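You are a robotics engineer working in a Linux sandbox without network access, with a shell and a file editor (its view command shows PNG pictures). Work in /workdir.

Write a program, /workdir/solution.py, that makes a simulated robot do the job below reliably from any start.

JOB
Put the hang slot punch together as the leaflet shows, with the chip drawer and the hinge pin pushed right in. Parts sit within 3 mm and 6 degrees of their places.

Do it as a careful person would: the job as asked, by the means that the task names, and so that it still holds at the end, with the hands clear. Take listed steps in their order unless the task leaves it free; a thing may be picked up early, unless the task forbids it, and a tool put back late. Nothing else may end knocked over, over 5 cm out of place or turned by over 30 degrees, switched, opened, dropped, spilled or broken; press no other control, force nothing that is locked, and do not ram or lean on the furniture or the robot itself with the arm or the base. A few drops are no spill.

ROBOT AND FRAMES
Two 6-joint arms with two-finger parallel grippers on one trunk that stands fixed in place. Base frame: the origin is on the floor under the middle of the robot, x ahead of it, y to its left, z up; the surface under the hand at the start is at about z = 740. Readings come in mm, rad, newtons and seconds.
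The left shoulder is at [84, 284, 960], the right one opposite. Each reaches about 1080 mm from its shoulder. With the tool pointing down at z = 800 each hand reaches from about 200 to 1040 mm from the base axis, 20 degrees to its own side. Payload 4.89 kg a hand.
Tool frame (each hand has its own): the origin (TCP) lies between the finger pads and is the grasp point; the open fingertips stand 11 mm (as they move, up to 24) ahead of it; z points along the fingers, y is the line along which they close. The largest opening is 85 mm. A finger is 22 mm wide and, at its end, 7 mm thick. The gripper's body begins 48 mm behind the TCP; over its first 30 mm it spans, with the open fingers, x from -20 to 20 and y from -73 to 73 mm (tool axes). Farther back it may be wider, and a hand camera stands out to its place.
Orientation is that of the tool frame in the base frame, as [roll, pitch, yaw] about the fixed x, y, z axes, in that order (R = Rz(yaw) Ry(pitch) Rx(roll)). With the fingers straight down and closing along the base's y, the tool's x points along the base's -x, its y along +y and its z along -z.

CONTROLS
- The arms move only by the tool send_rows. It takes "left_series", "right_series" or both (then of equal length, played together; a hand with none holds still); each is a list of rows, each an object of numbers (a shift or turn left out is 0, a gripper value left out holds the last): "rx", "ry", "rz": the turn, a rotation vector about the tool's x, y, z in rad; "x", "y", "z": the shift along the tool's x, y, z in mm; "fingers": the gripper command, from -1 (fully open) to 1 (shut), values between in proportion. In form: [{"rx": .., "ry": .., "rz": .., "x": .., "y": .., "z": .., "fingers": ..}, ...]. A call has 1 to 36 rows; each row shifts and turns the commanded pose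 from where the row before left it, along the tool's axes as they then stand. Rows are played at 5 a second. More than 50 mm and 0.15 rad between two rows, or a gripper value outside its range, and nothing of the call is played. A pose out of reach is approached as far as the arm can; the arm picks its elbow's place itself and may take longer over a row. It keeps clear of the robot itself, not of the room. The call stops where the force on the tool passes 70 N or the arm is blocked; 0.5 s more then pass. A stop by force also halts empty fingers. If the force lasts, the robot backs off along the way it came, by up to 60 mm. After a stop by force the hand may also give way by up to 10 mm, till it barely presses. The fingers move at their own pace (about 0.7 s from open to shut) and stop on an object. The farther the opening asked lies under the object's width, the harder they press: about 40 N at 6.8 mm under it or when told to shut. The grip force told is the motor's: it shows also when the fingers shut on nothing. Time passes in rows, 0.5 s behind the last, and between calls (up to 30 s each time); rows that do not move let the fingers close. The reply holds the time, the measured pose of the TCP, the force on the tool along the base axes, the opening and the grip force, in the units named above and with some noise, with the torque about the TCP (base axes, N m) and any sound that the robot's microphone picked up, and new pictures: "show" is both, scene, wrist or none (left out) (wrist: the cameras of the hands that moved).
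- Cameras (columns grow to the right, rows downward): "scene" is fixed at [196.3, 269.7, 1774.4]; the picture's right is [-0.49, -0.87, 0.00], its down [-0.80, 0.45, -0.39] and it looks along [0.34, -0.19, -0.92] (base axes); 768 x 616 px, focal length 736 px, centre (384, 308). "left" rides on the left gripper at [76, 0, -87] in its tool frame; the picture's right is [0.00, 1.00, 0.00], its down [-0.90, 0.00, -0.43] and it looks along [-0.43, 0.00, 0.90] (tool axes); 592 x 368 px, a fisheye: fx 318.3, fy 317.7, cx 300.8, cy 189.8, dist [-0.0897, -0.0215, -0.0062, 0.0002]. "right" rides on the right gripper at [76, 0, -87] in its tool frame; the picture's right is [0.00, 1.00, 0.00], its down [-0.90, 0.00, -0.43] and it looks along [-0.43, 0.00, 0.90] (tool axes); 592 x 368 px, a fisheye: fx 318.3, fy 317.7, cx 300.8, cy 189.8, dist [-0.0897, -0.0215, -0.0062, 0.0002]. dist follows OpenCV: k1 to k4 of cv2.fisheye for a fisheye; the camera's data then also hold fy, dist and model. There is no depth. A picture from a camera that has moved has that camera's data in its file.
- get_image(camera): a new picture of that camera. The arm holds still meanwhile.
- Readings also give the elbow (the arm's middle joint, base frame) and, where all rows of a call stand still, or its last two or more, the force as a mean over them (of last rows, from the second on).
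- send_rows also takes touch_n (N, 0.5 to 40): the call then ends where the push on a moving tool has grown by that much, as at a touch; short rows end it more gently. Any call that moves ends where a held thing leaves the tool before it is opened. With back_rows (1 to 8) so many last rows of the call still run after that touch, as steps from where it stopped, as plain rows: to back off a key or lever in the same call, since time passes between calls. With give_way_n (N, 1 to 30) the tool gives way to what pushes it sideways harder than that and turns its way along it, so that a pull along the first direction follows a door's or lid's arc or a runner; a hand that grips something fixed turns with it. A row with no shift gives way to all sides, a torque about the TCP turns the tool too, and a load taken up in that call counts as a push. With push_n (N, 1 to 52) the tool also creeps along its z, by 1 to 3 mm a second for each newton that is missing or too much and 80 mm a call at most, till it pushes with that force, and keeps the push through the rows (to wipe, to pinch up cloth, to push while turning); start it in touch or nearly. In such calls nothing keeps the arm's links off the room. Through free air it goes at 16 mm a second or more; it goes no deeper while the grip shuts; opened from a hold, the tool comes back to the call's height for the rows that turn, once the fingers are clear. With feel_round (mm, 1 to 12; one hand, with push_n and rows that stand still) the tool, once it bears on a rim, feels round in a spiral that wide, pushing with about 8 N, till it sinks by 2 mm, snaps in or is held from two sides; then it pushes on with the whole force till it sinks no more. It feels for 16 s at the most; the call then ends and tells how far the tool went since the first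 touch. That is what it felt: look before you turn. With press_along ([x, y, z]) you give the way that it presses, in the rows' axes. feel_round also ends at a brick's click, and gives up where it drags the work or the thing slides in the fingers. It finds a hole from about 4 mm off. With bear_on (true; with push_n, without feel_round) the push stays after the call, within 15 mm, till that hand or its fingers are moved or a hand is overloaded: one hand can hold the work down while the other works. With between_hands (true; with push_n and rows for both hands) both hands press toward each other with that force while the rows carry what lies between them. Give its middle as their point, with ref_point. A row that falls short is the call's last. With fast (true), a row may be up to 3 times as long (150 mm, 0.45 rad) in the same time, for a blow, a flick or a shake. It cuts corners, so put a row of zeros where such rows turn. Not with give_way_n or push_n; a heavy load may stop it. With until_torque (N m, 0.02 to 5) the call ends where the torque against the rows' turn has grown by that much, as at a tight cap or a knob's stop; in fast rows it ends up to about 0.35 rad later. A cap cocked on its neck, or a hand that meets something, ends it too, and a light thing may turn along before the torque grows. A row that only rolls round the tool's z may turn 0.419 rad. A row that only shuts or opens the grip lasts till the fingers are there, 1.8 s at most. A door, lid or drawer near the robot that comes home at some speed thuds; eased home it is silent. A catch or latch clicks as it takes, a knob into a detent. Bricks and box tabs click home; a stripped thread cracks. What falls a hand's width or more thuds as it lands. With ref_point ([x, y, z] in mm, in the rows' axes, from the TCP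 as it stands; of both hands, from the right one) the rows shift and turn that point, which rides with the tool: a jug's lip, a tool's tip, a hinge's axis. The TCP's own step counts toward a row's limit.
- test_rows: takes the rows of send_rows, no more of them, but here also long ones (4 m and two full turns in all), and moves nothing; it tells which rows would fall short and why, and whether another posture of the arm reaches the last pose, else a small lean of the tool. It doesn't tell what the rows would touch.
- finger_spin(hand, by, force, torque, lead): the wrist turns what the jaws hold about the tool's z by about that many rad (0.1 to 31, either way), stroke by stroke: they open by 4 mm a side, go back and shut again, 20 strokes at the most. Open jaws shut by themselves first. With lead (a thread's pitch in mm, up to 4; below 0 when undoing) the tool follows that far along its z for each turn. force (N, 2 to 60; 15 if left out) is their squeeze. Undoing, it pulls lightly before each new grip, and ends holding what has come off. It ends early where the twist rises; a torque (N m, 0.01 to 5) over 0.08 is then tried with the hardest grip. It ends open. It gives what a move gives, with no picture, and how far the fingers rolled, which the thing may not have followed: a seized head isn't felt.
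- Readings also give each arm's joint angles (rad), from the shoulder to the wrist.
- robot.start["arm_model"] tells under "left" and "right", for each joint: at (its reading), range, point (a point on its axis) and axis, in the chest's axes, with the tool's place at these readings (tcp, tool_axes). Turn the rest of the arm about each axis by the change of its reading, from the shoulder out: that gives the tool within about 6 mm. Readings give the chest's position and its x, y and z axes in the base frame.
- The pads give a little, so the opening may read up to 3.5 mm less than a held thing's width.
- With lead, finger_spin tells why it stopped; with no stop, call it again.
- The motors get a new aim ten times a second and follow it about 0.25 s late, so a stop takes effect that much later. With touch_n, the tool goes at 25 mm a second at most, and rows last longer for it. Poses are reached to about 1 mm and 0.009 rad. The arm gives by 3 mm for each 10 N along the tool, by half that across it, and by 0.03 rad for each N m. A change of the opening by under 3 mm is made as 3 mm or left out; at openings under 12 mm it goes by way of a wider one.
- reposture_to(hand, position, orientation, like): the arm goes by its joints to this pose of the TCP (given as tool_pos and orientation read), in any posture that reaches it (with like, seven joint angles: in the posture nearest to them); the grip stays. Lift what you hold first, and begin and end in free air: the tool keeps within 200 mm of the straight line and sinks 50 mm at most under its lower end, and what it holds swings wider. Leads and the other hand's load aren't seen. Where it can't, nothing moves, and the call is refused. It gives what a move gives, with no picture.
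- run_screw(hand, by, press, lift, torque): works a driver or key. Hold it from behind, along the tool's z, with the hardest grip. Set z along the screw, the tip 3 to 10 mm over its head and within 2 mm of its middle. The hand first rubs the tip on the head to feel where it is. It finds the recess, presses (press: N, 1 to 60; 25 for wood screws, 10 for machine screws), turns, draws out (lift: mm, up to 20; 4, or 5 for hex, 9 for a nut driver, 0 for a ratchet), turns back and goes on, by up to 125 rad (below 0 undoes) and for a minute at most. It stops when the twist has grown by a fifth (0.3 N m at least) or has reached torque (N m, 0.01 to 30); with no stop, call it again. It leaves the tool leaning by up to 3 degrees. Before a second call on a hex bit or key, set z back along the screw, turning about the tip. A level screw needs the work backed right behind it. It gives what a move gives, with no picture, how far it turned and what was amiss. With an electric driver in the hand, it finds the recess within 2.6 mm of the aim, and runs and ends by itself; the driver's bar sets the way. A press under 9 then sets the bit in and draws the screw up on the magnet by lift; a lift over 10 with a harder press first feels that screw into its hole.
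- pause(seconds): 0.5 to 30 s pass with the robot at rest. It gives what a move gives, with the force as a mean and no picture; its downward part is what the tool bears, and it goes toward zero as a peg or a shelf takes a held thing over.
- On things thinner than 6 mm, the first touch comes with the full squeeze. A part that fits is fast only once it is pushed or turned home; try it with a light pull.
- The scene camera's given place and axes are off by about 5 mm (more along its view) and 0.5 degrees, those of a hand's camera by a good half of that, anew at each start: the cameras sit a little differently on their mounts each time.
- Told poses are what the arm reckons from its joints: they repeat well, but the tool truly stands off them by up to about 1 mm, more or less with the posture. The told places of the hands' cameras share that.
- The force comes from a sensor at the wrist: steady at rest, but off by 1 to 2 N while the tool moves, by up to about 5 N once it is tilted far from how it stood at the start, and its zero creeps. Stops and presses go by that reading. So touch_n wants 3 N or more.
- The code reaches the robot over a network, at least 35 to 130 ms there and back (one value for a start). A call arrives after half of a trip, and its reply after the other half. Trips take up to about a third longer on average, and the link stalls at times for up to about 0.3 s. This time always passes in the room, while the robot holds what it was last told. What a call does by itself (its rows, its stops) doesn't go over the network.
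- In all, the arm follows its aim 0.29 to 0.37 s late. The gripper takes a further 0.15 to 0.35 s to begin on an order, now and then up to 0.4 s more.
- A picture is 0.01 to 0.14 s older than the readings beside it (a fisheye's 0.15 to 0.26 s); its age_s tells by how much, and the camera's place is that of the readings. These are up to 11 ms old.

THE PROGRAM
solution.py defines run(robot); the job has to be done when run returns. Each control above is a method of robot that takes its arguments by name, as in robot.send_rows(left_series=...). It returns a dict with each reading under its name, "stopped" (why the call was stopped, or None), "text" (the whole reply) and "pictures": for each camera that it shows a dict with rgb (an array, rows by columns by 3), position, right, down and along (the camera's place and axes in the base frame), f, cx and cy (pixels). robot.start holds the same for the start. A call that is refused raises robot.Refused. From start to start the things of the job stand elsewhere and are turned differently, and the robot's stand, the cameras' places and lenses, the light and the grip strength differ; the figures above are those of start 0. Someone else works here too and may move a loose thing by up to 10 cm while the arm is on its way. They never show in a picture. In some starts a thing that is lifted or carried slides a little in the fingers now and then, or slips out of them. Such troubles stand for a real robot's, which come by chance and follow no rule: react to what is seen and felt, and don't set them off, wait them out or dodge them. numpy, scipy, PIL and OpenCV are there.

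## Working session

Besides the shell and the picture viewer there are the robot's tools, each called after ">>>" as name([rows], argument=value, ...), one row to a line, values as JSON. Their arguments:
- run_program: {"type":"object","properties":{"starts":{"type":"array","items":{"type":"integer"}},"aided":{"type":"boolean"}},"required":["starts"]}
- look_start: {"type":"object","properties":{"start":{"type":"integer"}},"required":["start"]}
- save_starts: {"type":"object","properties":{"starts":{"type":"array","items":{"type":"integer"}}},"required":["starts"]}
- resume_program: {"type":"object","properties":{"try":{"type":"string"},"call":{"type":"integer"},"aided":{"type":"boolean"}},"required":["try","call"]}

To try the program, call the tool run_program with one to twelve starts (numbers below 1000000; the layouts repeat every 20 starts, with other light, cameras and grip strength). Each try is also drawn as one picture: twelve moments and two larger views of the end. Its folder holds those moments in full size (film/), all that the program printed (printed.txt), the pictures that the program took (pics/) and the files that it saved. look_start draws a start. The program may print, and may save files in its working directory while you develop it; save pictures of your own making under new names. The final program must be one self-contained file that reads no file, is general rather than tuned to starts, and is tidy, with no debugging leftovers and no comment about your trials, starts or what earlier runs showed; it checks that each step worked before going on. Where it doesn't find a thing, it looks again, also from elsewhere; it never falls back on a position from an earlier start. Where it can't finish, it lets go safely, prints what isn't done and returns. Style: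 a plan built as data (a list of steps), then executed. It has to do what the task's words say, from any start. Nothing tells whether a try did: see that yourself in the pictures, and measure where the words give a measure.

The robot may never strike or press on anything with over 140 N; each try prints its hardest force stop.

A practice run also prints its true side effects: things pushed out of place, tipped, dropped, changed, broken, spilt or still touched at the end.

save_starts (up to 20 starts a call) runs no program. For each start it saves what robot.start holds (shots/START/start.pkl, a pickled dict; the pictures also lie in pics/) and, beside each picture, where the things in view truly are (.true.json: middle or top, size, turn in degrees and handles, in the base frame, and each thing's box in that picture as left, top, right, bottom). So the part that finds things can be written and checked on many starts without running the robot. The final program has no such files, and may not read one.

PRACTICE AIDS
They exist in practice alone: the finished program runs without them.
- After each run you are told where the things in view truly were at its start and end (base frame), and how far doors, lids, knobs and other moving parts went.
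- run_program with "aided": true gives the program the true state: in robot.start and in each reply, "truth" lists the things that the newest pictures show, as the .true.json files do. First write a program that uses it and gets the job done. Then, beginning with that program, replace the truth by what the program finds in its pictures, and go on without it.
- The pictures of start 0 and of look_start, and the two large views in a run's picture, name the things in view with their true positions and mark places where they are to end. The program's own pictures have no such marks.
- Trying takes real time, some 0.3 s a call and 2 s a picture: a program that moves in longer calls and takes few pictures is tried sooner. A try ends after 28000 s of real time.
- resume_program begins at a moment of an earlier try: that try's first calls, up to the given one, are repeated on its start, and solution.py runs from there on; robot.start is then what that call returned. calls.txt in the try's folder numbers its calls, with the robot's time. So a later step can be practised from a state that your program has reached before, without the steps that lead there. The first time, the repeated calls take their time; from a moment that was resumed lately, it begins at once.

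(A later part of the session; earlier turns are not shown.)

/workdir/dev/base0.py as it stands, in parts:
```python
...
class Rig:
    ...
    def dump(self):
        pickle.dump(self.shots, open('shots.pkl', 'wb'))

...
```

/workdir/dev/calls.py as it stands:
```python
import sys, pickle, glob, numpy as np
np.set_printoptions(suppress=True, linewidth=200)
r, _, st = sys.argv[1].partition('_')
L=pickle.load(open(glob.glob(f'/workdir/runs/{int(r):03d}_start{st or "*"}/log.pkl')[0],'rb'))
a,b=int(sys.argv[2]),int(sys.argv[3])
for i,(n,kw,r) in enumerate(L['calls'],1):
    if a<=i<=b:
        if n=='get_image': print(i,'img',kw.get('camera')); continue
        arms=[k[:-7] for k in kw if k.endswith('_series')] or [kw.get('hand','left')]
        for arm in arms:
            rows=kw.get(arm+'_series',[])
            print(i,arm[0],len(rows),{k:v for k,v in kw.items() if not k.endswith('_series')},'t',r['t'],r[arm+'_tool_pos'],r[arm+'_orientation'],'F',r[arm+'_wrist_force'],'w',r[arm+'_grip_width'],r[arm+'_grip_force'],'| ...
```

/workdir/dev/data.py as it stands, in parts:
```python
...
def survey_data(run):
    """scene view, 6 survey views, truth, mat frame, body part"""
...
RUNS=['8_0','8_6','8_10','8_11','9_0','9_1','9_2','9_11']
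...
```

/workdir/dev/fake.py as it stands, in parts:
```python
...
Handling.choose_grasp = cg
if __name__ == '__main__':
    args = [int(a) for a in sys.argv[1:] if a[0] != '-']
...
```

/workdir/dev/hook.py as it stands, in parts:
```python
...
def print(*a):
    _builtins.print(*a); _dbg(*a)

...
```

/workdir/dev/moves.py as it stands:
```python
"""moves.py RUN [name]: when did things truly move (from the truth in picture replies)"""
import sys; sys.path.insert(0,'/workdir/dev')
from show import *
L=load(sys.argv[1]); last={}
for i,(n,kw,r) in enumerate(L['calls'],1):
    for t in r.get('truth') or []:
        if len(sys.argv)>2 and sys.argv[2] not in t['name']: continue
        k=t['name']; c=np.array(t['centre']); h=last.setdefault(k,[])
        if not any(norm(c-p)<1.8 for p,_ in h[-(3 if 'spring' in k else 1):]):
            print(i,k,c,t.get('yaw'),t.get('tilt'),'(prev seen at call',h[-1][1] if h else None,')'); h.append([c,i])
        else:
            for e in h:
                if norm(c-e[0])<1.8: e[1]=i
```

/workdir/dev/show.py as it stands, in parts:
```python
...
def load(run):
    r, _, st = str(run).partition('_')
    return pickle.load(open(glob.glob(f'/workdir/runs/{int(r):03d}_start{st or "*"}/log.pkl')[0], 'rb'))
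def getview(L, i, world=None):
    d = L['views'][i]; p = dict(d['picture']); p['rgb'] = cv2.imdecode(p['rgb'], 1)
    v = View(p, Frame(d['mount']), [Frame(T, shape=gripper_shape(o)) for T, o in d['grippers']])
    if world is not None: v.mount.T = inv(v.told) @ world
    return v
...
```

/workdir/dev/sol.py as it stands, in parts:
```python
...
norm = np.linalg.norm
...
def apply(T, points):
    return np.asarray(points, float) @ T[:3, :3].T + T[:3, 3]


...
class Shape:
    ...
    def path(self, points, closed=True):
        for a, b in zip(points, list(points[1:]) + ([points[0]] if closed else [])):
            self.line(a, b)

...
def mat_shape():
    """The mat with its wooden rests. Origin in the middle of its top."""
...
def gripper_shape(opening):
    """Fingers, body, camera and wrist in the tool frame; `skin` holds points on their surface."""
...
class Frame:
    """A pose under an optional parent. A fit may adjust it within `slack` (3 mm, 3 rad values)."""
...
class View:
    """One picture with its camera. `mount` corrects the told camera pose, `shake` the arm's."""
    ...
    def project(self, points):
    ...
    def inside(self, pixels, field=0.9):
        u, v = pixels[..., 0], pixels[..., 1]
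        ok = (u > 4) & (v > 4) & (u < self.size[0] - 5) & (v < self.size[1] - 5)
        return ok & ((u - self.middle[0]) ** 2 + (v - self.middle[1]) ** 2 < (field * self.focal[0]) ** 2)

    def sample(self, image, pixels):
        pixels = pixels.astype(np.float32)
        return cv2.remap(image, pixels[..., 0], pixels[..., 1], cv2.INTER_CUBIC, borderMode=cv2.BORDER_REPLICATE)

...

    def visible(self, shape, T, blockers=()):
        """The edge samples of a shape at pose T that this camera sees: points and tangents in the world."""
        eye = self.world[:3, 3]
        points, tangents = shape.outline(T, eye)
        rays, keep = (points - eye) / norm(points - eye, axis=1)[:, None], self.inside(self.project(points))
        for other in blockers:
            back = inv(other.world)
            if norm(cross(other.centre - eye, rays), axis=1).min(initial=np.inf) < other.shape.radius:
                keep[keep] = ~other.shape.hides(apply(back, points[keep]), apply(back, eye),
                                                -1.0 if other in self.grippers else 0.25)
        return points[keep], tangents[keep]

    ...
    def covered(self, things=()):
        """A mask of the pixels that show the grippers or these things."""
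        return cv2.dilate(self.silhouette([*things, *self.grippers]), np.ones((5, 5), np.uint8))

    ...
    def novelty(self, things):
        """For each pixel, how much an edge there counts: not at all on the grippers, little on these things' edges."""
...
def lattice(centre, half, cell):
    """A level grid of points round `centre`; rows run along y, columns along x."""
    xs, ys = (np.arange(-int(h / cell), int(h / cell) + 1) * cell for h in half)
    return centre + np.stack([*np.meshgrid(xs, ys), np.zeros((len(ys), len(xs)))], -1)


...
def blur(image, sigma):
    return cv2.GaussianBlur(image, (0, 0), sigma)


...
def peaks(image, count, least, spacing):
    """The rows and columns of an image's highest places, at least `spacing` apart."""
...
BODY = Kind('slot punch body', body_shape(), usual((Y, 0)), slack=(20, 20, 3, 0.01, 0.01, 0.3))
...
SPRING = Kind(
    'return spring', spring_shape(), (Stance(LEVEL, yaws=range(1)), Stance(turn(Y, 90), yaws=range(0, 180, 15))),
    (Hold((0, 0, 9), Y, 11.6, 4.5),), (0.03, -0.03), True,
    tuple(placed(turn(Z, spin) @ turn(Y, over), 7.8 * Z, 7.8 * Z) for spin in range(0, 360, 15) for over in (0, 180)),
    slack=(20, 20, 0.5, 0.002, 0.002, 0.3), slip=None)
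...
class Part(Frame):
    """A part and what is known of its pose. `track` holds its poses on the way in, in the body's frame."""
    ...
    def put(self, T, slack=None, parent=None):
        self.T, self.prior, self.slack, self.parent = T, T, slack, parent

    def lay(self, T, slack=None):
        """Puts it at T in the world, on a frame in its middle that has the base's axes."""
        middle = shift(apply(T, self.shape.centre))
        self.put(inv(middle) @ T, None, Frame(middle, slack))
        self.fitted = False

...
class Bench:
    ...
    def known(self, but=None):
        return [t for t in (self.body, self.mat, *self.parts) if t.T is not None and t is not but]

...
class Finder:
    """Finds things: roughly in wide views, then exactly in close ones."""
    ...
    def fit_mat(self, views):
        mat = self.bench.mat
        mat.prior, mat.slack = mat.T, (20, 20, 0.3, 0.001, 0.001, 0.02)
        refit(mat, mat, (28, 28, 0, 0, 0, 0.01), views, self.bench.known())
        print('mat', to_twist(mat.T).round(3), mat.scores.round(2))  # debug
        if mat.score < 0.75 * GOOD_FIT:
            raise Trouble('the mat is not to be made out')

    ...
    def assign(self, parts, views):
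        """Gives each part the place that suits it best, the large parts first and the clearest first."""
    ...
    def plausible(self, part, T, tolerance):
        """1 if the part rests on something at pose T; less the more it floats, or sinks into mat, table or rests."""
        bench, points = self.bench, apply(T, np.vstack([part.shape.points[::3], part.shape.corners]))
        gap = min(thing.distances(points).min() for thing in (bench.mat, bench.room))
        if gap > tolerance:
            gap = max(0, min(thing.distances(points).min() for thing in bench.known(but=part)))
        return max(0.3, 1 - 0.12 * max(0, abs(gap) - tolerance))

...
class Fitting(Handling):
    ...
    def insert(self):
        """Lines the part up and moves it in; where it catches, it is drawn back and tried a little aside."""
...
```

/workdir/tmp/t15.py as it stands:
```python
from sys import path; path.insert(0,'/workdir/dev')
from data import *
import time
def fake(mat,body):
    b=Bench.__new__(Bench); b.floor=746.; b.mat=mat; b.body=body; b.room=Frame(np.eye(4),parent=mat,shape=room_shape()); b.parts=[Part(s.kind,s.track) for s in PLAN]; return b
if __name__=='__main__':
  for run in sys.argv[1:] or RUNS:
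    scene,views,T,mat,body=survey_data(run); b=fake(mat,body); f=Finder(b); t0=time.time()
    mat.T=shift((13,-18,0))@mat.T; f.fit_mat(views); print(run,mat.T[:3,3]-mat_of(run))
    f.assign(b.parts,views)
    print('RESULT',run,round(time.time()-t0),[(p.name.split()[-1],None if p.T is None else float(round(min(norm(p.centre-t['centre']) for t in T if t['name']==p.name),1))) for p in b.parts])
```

View /workdir/tmp/m.png

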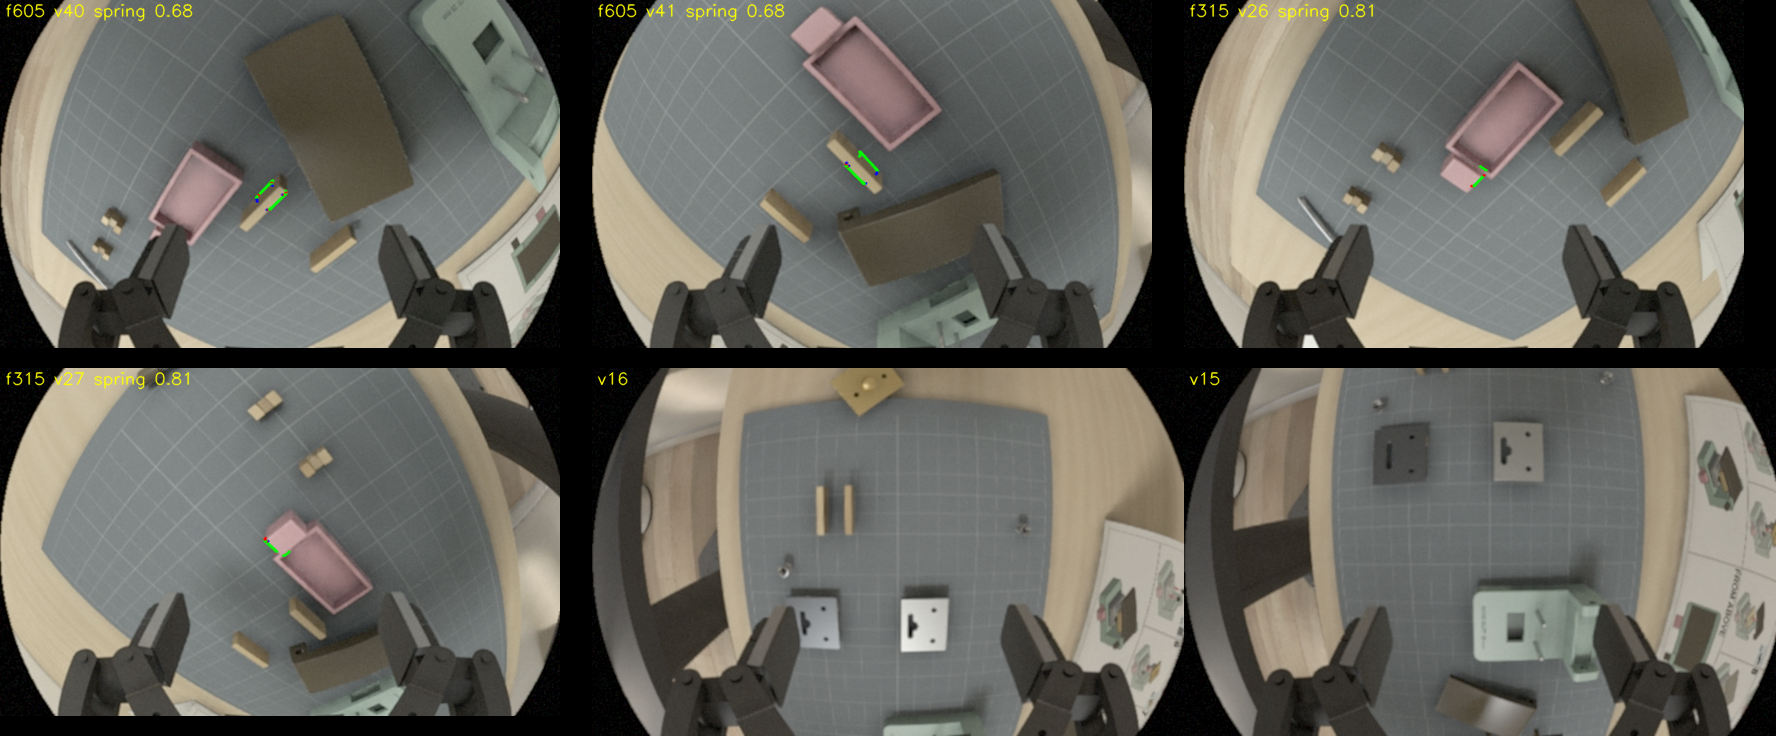

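```bash
cd /workdir
cat > tmp/t31.py <<'E'
"""cache survey situations: views + mat + body + large parts as the program finds them"""
from sys import path, argv; path.insert(0,'/workdir/dev')
from data import *
import sol; sol.print=lambda *a:0
from t15 import fake
def wide_sets(run):
    L=load(run); out=[]
    for k,f in enumerate(L['fits']):
        if f['things'][0][0]=='mat' and len(f['views'])>=6: out.append(k)
    return L,out
def situation(run,k=None):
    if k is None:
        scene,views,T,mat,body=survey_data(run); b=fake(mat,body); f=Finder(b); f.fit_mat(views)
    else:
        L=load(run); F=L['fits'][k]; views=[getview(L,i) for i,_ in F['views']]
        body=Part(BODY); body.put(next(T for n,T in F['blockers'] if 'body' in n)); b=fake(Frame(F['things'][0][1],shape=mat_shape()),body); f=Finder(b); f.fit_mat(views)
        T={}
        for i,_ in F['views']:
            for t in L['views'][i]['truth']: T[t['name'],tuple(t['centre'])]=t
        T=list(T.values())
    return b,f,views,T
if __name__=='__main__':
    cases=[(r,None) for r in RUNS]+[(r,k) for r in ('10_20','10_23','10_27','10_36') for k in wide_sets(r)[1][:2 if r in('10_36','10_27') else 1]]
    D={}
    for run,k in cases:
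        b,f,views,T=situation(run,k)
        f.assign([p for p in b.parts if p.kind is not SPRING],views)
        D[run,k]=[None if p.T is None else p.world for p in b.parts]
        print(run,k,[(p.name.split()[-1],None if p.T is None else float(round(min([norm(p.centre-t['centre']) for t in T if t['name']==p.name],default=-1),1))) for p in b.parts if p.kind is not SPRING],flush=True)
    pickle.dump(D,open('/workdir/tmp/large.pkl','wb'))
E
export OMP_NUM_THREADS=1 OPENBLAS_NUM_THREADS=1; time python3 tmp/t31.py; grep -v '^\[[0-9]*\]     ' runs/010_start27/debug.txt | cut -c1-200 | awk '/== return spring/{p=1} p' | head -24
```

```text
8_0 None [('drawer', 1.6), ('plate', 6.3), ('block', 0.4), ('head', 1.8), ('lever', 1.1), ('pin', 3.2)]
8_6 None [('drawer', 1.6), ('plate', 1.4), ('block', 0.9), ('head', 1.4), ('lever', 1.7), ('pin', 1.9)]
8_10 None [('drawer', 2.2), ('plate', 6.2), ('block', 1.1), ('head', 1.0), ('lever', 2.6), ('pin', 2.1)]
8_11 None [('drawer', 1.6), ('plate', 7.4), ('block', 2.4), ('head', 0.9), ('lever', 1.0), ('pin', 2.2)]
9_0 None [('drawer', 1.6), ('plate', 1.5), ('block', 1.0), ('head', 1.2), ('lever', 1.1), ('pin', 3.3)]
9_1 None [('drawer', 1.5), ('plate', 2.4), ('block', 1.4), ('head', 1.2), ('lever', 0.9), ('pin', 2.1)]
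9_2 None [('drawer', 1.7), ('plate', 2.4), ('block', 1.0), ('head', 0.6), ('lever', 0.5), ('pin', 3.3)]
9_11 None [('drawer', 1.4), ('plate', 0.9), ('block', 0.8), ('head', 1.0), ('lever', 1.0), ('pin', 2.3)]
10_20 26 [('drawer', 2.4), ('plate', 2.1), ('block', 1.3), ('head', 1.9), ('lever', 0.6), ('pin', 4.6)]
10_23 26 [('drawer', 2.2), ('plate', 6.2), ('block', 1.0), ('head', 0.8), ('lever', 2.6), ('pin', 2.4)]
10_27 19 [('drawer', 0.7), ('plate', 1.6), ('block', 1.6), ('head', 2.9), ('lever', 1.5), ('pin', 4.7)]
10_36 19 [('drawer', 0.8), ('plate', 1.8), ('block', 0.8), ('head', 8.6), ('lever', 1.2), ('pin', 2.9)]
10_36 323 [('drawer', 1.2), ('plate', 1.5), ('block', 6.3), ('head', 2.8), ('lever', 1.6), ('pin', 1.3)]
[129] == return spring
[134] found return spring [682.2 102.  751.8] [-1.  0.  0.] 96 [0.24 0.4 ] 0.06
[138]    likely [([531.0, 325.0, 754.0], 0.62), ([653.0, 24.0, 754.0], 0.58), ([368.0, 61.0, 752.0], 0.52), ([536.0, 3.0, 772.0], 0.47), ([367.0, 28.0, 752.0], 0.42)]
[143] found return spring [630.7  13.  751.8] [-1. -0.  0.] 95 [0.   0.94] 0.22
[148] found return spring [354.8  57.3 773.8] [-1.  0. -0.] -77 [0.32 0.28] 0.08
[153] found return spring [554.7  41.6 774.8] [-1.  0.  0.] 53 [0.36 0.45] 0.45
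[158] found return spring [542.   23.8 764.6] [-1. -0.  0.] 90 [0.29 0.72] 0.35
[163] found return spring [612.5  22.8 801.9] [-1.  0.  0.] 0 [0.38 0.6 ] 0.33
[169] found return spring [581.4  60.1 785.9] [-1.  0.  0.] 91 [0.27 0.2 ] 0.13
[174] found return spring [558.5  -2.4 764.3] [-1. -0.  0.] 91 [0.3  0.84] 0.26
[178] found return spring [653.7  23.5 753.1] [0. 0. 1.] -12 [0.31 0.66] 0.44
[178]    grasp cost 12.5
[180] pick right [658.2  23.8 773.6] [-0.03  0.21  0.  ] 9 (0, 0, 9) 25.6 moved [0.3 0.2 0.1] [0.33 0.69 0.69]
[185] grip 10.7 25.7 [-0.7 -0.3  0.5] [ 0.004  0.     0.08  -0.    -0.006 -0.   ]
[190]   measure [0.33 0.69 0.69] slip [0. 0. 0. 0. 0. 0.] body [0.79 0.58] [573.678  43.683 746.184  -0.     -0.     -0.01 ]
[193]   off [ 0.055 -1.809 -7.583  0.001 -0.003  0.019] left [-0.277 -0.453 -0.72  -0.002  0.003 -0.002]
[194]   gap 19.6 force [-0.8 -0.8  1.2] [1.  0.1 0.4] free
[195]   gap -2.1 force [-1.1 -0.4  1.1] [0.9 0.1 0.5] free
[199]   inspect return spring [0.46 0.27 0.2  0.16 0.13 0.08] [-0.08   0.064 -2.104  0.015  0.109  0.003] [0.73 0.58] [573.896  44.005 745.999  -0.     -0.     -0.008]
[199] == return spring
[204] found return spring [532.2 323.3 753.4] [ 0.001 -0.     1.   ] -18 [0.7  0.61] 0.63
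[204]    grasp cost 0.0
[206] pick left [532.2 323.5 774.2] [-0. -0.  0.] -6 (0, 0, 9) 25.6 moved [ 0.   0.2 -0. ] [0.71 0.61 0.75]
[211] grip 11.1 26.0 [0.2 0.  0.1] [ 0.005 -0.    -0.041 -0.    -0.001  0.   ]
real	2m10.355s
user	2m10.702s
sys	0m0.688s
```

```bash
cd /workdir && cat > tmp/t32.py <<'E'
from sys import path, argv; path.insert(0,'/workdir/dev')
from t31 import *
D=pickle.load(open('/workdir/tmp/large.pkl','rb'))
def get(run,k):
    fn=f'/workdir/tmp/sit_{run}_{k}.pkl'
    if not os.path.exists(fn):
        b,f,views,T=situation(run,k)
        pickle.dump((b.mat.T,b.body.T,[dict(rgb=v.rgb,W=v.world,g=[(g.T,next(o for o in range(90) if gripper_shape(o) is g.shape)) for g in v.grippers],f=v.focal,m=v.middle,d=v.bend) for v in views],T),open(fn,'wb'))
    M,B,vs,T=pickle.load(open(fn,'rb')); body=Part(BODY); body.put(B); b=fake(Frame(M,shape=mat_shape()),body)
    views=[View(dict(rgb=d['rgb'],right=d['W'][:3,0],down=d['W'][:3,1],along=d['W'][:3,2],position=d['W'][:3,3],f=d['f'][0],fy=d['f'][1],cx=d['m'][0],cy=d['m'][1],dist=d['d']),Frame(np.eye(4)),[Frame(T_,shape=gripper_shape(o)) for T_,o in d['g']]) for d in vs]
    for p,P in zip(b.parts,D[run,k]):
        if P is not None: p.lay(P)
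    return b,Finder(b),views,T
def sparkle(v,things,s=0.7,w=1.6):
    g=blur(np.log(v.soft+8).mean(2),s) if s else np.log(v.soft+8).mean(2)
    gx,gy=(cv2.Sobel(g,cv2.CV_32F,*d)/8 for d in((1,0),(0,1)))
    nov=(v.novelty(things)>0.9).astype(np.float32); nov=cv2.erode(nov,np.ones((3,3),np.uint8))
    xx,yy,xy=(blur(a*nov,w) for a in (gx*gx,gy*gy,gx*gy))
    return np.sqrt(np.maximum((xx+yy)/2-np.hypot((xx-yy)/2,xy),0))
if __name__=='__main__':
  ims=[]
  for run,k in D:
    b,f,views,T=get(run,k)
    grid=lattice(apply(b.mat.T,(-6,0,7)),(192,590),2); maps=[];seen=[]
    for v in views:
        px=v.project(grid); sp=blur(sparkle(v,b.known(),0),2)
        ok=v.inside(px,0.8)&(v.sample(v.covered(b.known()),px)==0)
        maps.append(v.sample(sp,px).clip(1e-4)); seen.append(ok)
    maps=np.array(maps); seen=np.array(seen); n=seen.sum(0)
    gm=np.exp((np.log(maps)*seen).sum(0)/np.maximum(n,1))*(n>0)
    true=[np.array(t['centre']) for t in T if 'spring' in t['name']]
    out=[]
    for pl in peaks(gm,6,0,8):
        d=min(norm(grid[pl][:2]-t[:2]) for t in true)
        out.append(f"{'*' if d<10 else ''}{gm[pl]*1000:.0f}({n[pl]})"+(f'@{(grid[pl]-b.mat.T[:3,3])[:2].round()}' if d>=10 and len(out)<3 else ''))
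    print(run,k,*out)
    ims.append(np.uint8(np.clip(gm.T[::-1,::-1]*6000,0,255)))
  cv2.imwrite('/workdir/tmp/m.png',np.vstack([np.hstack(ims[i:i+3]) for i in range(0,12,3)]))
E
export OMP_NUM_THREADS=1 OPENBLAS_NUM_THREADS=1; time python3 tmp/t32.py
```

```text
8_0 None *101(2) *101(1) 68(1)@[-198.   74.] 46(1) 29(1) 28(1)
8_6 None *107(2) *102(1) 54(1)@[-198.   70.] 50(1) 34(1) 28(1)
8_10 None *139(1) *55(2) 45(1)@[-198.  -72.] 33(1) 24(1) 22(1)
8_11 None *77(1) 71(1)@[-198.  110.] *46(2) 40(1) 30(1) 30(2)
9_0 None *120(2) *91(1) 59(1)@[-198.   72.] 41(1) 29(1) 28(1)
9_1 None *79(1) *64(2) 43(1)@[-198.   38.] 40(1) 26(1) 22(1)
9_2 None *89(1) 69(1)@[-198.  108.] 48(1)@[-198.  -92.] *47(2) 25(1) 25(1)
9_11 None 69(1)@[-198.  110.] *64(1) *45(1) 44(1) *38(2) 31(1)
10_20 26 *93(2) 53(1)@[-198.  -72.] *46(1) 39(1) 30(1) 26(1)
10_23 26 *80(2) 57(1)@[-198.  114.] 49(1)@[-198.   48.] *37(1) 34(1) 30(1)
10_27 19 *77(1) *73(1) 71(1)@[-198.   96.] 60(1) 36(1) 29(1)
10_36 19 *48(2) *32(2) 25(1)@[-34. 444.] 24(1) 22(2) 21(1)
10_36 323 *45(4) *34(3) 26(4)@[-114.  238.] 18(1) 17(2) 14(2)
real	0m11.394s
user	0m11.289s
sys	0m0.440s
```

View /workdir/tmp/m.png

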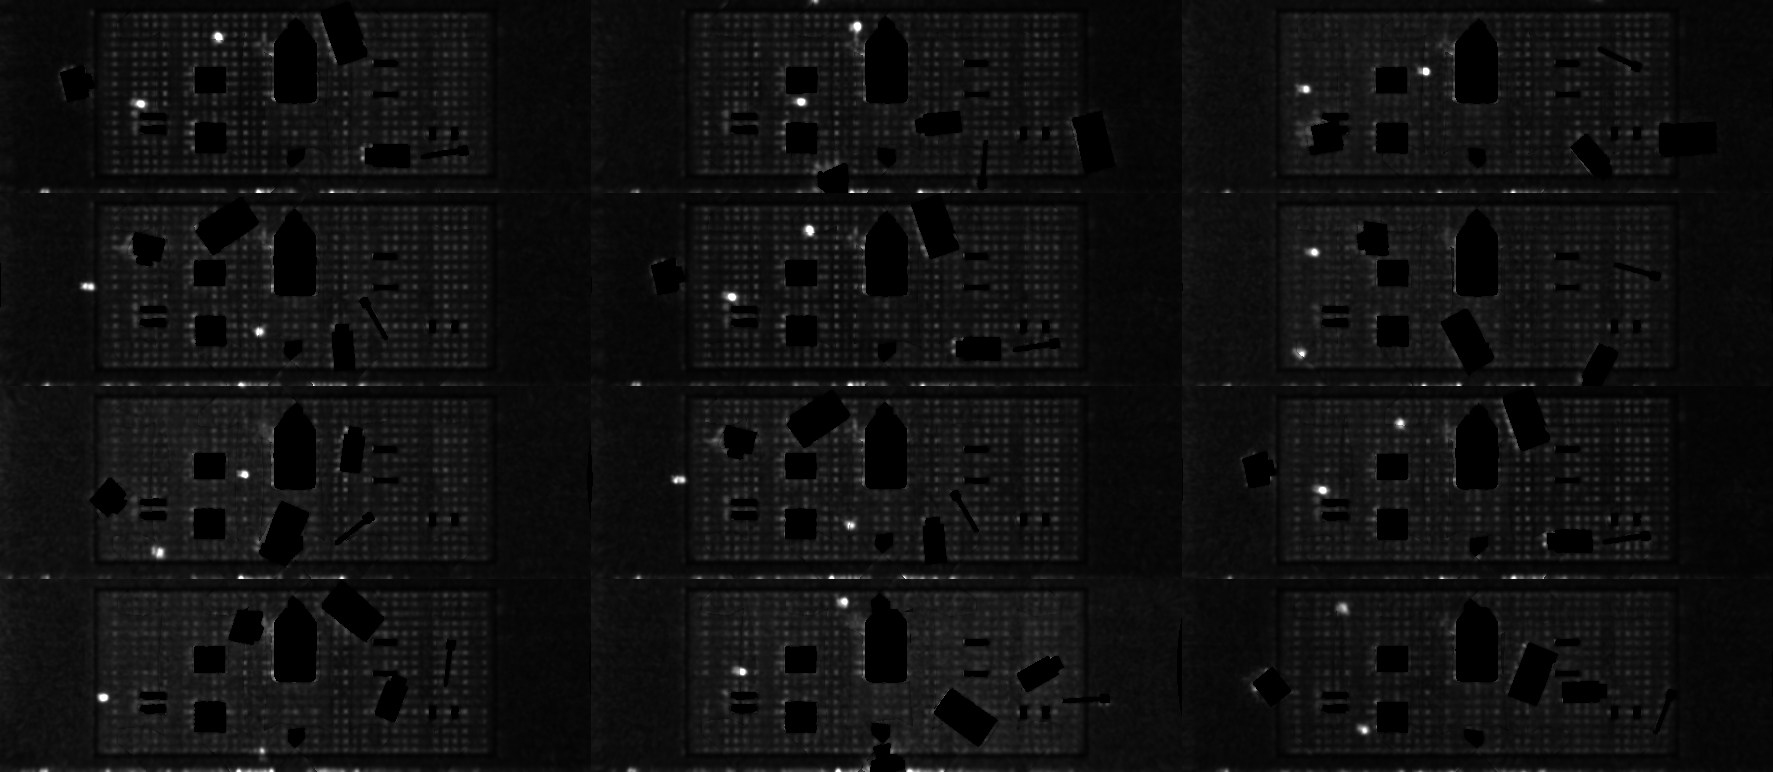

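```bash
cd /workdir && python3 dev/calls.py 10_23 371 377 | cut -c1-260; python3 dev/calls.py 10_27 386 392 | cut -c1-260;  python3 dev/calls.py 10_23 104 112 | cut -c1-260; python3 - <<'E'
import pickle,glob
L=pickle.load(open('/workdir/runs/010_start23/log.pkl','rb'))
print(L['calls'][373][2]['text'][:900])
E
python3 dev/moves.py 10_23 die | head -7
```

```text
371 l 6 {} t 776.5 [456.2, 351.8, 946.5] [-3.14, -0.262, 3.138] F [1.3, 0.2, -0.9] w 85.2 0.0 | oF [0.0, 0.2, -0.4] 
372 img left
373 l 6 {} t 791.5 [430.0, 332.4, 1045.9] [3.138, 0.0, 3.138] F [0.5, -0.3, -0.8] w 85.2 0.2 | oF [-0.3, -0.6, -0.6] 
374 r 17 {} t 795.7 [550.7, -134.3, 831.0] [3.119, 0.089, 2.266] F [1.0, 2.6, 10.6] w 86.4 1.3 | oF [0.5, -0.4, -0.6] 
375 r 2 {} t 796.8 [550.5, -134.1, 831.0] [3.124, 0.096, 2.264] F [6.3, 1.4, 18.3] w 86.4 1.3 | oF [0.6, 0.1, -0.3] 
376 r 2 {} t 797.9 [550.6, -134.2, 830.6] [3.119, 0.092, 2.27] F [8.8, 5.1, 27.5] w 86.4 1.9 | oF [0.7, -0.2, -0.1] 
377 r 20 {} t 802.6 [551.2, -172.4, 931.9] [3.117, -0.23, -2.349] F [-0.6, -1.2, -1.3] w 85.2 0.0 | oF [0.7, -0.5, -0.8] 
386 l 15 {} t 860.2 [550.1, 98.8, 779.6] [3.136, 0.384, 1.627] F [-0.2, -0.1, 0.7] w 10.0 0.1 | oF [-7.4, 1.4, 14.7] 
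387 l 6 {'touch_n': 6} t 862.2 [551.2, 88.2, 780.2] [3.136, 0.384, 1.627] F [0.5, 0.4, 0.0] w 10.0 0.1 | oF [-7.1, 1.0, 14.4] 
388 r 4 {'touch_n': 10} t 863.6 [563.0, -107.3, 772.5] [-3.138, -0.314, 1.606] F [-0.1, 0.9, 2.6] w 21.8 25.8 | oF [0.6, 0.3, 0.3] stopped in row 4 (right hand): the force on the tool changed by as much as was asked; the commanded pose now l
389 r 3 {} t 865.0 [563.2, -108.6, 771.9] [-3.134, -0.309, 1.607] F [-3.6, 6.0, 10.5] w 21.8 26.1 | oF [0.5, 0.0, 0.3] 
390 r 2 {} t 866.1 [563.2, -108.8, 771.8] [-3.136, -0.313, 1.614] F [-4.3, 10.9, 17.7] w 21.8 25.9 | oF [0.4, 0.0, 0.1] 
391 r 2 {} t 867.3 [563.3, -108.8, 771.8] [-3.134, -0.309, 1.613] F [-6.7, 14.1, 25.2] w 21.8 25.6 | oF [0.5, 0.1, 0.2] 
392 l 21 {} t 873.3 [431.3, 384.2, 1046.4] [3.138, 0.005, 3.134] F [0.4, -0.1, -0.1] w 10.0 0.1 | oF [-6.7, 14.0, 25.4] 
104 img left
105 l 7 {} t 253.7 [474.3, 105.5, 813.4] [2.967, -0.007, 3.091] F [-0.4, -0.2, 0.1] w 71.2 0.0 | oF [-0.2, 0.3, -0.7] 
106 img left
107 l 9 {'touch_n': 8} t 256.3 [474.4, 111.3, 777.9] [2.967, -0.007, 3.091] F [-0.3, 0.2, 0.3] w 71.2 0.1 | oF [-0.4, 0.2, -0.7] 
108 l 4 {'touch_n': 8} t 257.8 [474.5, 112.3, 772.2] [2.967, -0.007, 3.091] F [-0.1, -0.3, 0.1] w 71.2 0.0 | oF [-0.2, 0.1, -0.3] 
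109 l 2 {} t 258.9 [474.5, 112.3, 772.2] [2.967, -0.005, 3.091] F [0.1, -0.5, 0.1] w 71.2 0.0 | oF [0.0, -0.2, -0.5] 
110 l 1 {} t 260.9 [474.4, 110.7, 778.9] [2.972, -0.002, 3.087] F [-4.6, -1.6, 16.0] w 0.0 20.1 | oF [-0.5, 0.0, -0.6] 
111 l 1 {} t 263.0 [474.4, 110.8, 778.9] [2.972, -0.002, 3.087] F [-0.3, 0.2, -0.3] w 71.2 0.1 | oF [-0.3, 0.1, -0.6] 
112 l 5 {} t 264.7 [474.4, 105.3, 813.9] [2.967, -0.005, 3.089] F [-0.6, -0.5, -0.3] w 71.2 0.0 | oF [-0.4, 0.1, -0.6] 
t: 795.7
left_tool_pos: [429.7, 332.7, 1044.8]
left_orientation: [3.138, 0.0, 3.138]
left_wrist_force: [0.5, -0.4, -0.6]
left_moment: [0.04, 0.08, 0.0]
left_grip_width: 85.2
left_grip_force: 0.1
left_joint angles: [-0.126, -0.307, 0.0, 2.079, 1.772, 1.574, -0.131]
left_elbow: [-65.9, 397.1, 1365.0]
right_tool_pos: [550.7, -134.3, 831.0]
right_orientation: [3.119, 0.089, 2.266]
right_wrist_force: [1.0, 2.6, 10.6]
right_moment: [0.28, -0.62, 0.09]
right_grip_width: 86.4
right_grip_force: 1.3
right_joint angles: [0.321, 0.415, 0.0, 1.96, 2.428, 1.646, 1.194]
right_elbow: [220.1, -359.0, 1349.0]
right joints allow a turn about the tool's z of: [1.745, -4.189]
chest position: [-0.1, 0.3, 960.2]
chest axes: [[1.0, 0.0, 0.0002], [0.0, 1.0, -0.0001], [-0.0002, 0.0001, 1.0]]
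1 die plate [444. 154. 756.] -90.0 0 (prev seen at call None )
94 die plate [475. 116. 753.] -93.0 10 (prev seen at call 93 )
110 die plate [475. 111. 752.] -93.0 9 (prev seen at call 109 )
125 die plate [563. -17. 836.] -88.0 1 (prev seen at call 124 )
126 die plate [563. -17. 817.] -88.0 1 (prev seen at call 125 )
130 die plate [563. -17. 809.] -89.0 1 (prev seen at call 129 )
132 die plate [564. -17. 801.] -89.0 1 (prev seen at call 131 )
```

>>> save_starts(starts=[40,41,42,43,44,45,46,47,48,49,50,51,52,53,54,55,56,57,58,59])

```text
shots/40: start.pkl, pics/000_scene.true.json, pics/000_right.true.json, pics/000_left.true.json
shots/41: start.pkl, pics/000_scene.true.json, pics/000_right.true.json, pics/000_left.true.json
shots/42: start.pkl, pics/000_scene.true.json, pics/000_right.true.json, pics/000_left.true.json
shots/43: start.pkl, pics/000_scene.true.json, pics/000_right.true.json, pics/000_left.true.json
shots/44: start.pkl, pics/000_scene.true.json, pics/000_right.true.json, pics/000_left.true.json
shots/45: start.pkl, pics/000_scene.true.json, pics/000_right.true.json, pics/000_left.true.json
shots/46: start.pkl, pics/000_scene.true.json, pics/000_right.true.json, pics/000_left.true.json
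shots/47: start.pkl, pics/000_scene.true.json, pics/000_right.true.json, pics/000_left.true.json
shots/48: start.pkl, pics/000_scene.true.json, pics/000_right.true.json, pics/000_left.true.json
shots/49: start.pkl, pics/000_scene.true.json, pics/000_right.true.json, pics/000_left.true.json
shots/50: start.pkl, pics/000_scene.true.json, pics/000_right.true.json, pics/000_left.true.json
shots/51: start.pkl, pics/000_scene.true.json, pics/000_right.true.json, pics/000_left.true.json
shots/52: start.pkl, pics/000_scene.true.json, pics/000_right.true.json, pics/000_left.true.json
shots/53: start.pkl, pics/000_scene.true.json, pics/000_right.true.json, pics/000_left.true.json
shots/54: start.pkl, pics/000_scene.true.json, pics/000_right.true.json, pics/000_left.true.json
shots/55: start.pkl, pics/000_scene.true.json, pics/000_right.true.json, pics/000_left.true.json
shots/56: start.pkl, pics/000_scene.true.json, pics/000_right.true.json, pics/000_left.true.json
shots/57: start.pkl, pics/000_scene.true.json, pics/000_right.true.json, pics/000_left.true.json
shots/58: start.pkl, pics/000_scene.true.json, pics/000_right.true.json, pics/000_left.true.json
shots/59: start.pkl, pics/000_scene.true.json, pics/000_right.true.json, pics/000_left.true.json
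```

>>> save_starts(starts=[60,61,62,63,64,65,66,67,68,69,70,71,72,73,74,75,76,77,78,79])

```text
shots/60: start.pkl, pics/000_scene.true.json, pics/000_right.true.json, pics/000_left.true.json
shots/61: start.pkl, pics/000_scene.true.json, pics/000_right.true.json, pics/000_left.true.json
shots/62: start.pkl, pics/000_scene.true.json, pics/000_right.true.json, pics/000_left.true.json
shots/63: start.pkl, pics/000_scene.true.json, pics/000_right.true.json, pics/000_left.true.json
shots/64: start.pkl, pics/000_scene.true.json, pics/000_right.true.json, pics/000_left.true.json
shots/65: start.pkl, pics/000_scene.true.json, pics/000_right.true.json, pics/000_left.true.json
shots/66: start.pkl, pics/000_scene.true.json, pics/000_right.true.json, pics/000_left.true.json
shots/67: start.pkl, pics/000_scene.true.json, pics/000_right.true.json, pics/000_left.true.json
shots/68: start.pkl, pics/000_scene.true.json, pics/000_right.true.json, pics/000_left.true.json
shots/69: start.pkl, pics/000_scene.true.json, pics/000_right.true.json, pics/000_left.true.json
shots/70: start.pkl, pics/000_scene.true.json, pics/000_right.true.json, pics/000_left.true.json
shots/71: start.pkl, pics/000_scene.true.json, pics/000_right.true.json, pics/000_left.true.json
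shots/72: start.pkl, pics/000_scene.true.json, pics/000_right.true.json, pics/000_left.true.json
shots/73: start.pkl, pics/000_scene.true.json, pics/000_right.true.json, pics/000_left.true.json
shots/74: start.pkl, pics/000_scene.true.json, pics/000_right.true.json, pics/000_left.true.json
shots/75: start.pkl, pics/000_scene.true.json, pics/000_right.true.json, pics/000_left.true.json
shots/76: start.pkl, pics/000_scene.true.json, pics/000_right.true.json, pics/000_left.true.json
shots/77: start.pkl, pics/000_scene.true.json, pics/000_right.true.json, pics/000_left.true.json
shots/78: start.pkl, pics/000_scene.true.json, pics/000_right.true.json, pics/000_left.true.json
shots/79: start.pkl, pics/000_scene.true.json, pics/000_right.true.json, pics/000_left.true.json
```

```bash
cd /workdir && wc -l src/* dev/*
```

```text
    90 src/p1_geometry.py
   260 src/p2_shapes.py
   330 src/p3_vision.py
   166 src/p4_arm.py
   125 src/p5_parts.py
   119 src/p6_bench.py
   243 src/p7_search.py
   413 src/p8_skills.py
    79 src/p9_plan.py
    38 dev/aided.py
    71 dev/base0.py
    34 dev/bench.py
    10 dev/build.py
    73 dev/bundle.py
    12 dev/calls.py
    23 dev/collect.py
     7 dev/crop.py
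    34 dev/data.py
   131 dev/fake.py
   106 dev/fit0.py
    51 dev/geom.py
    14 dev/gridcal.py
    74 dev/hook.py
    10 dev/m1.py
    11 dev/m2.py
    25 dev/m3.py
     8 dev/m4.py
    10 dev/m5.py
    22 dev/m6.py
    13 dev/mont.py
    13 dev/moves.py
    16 dev/names.py
    25 dev/orth.py
   113 dev/shapes0.py
    48 dev/show.py
  1825 dev/sol.py
  4642 total
```

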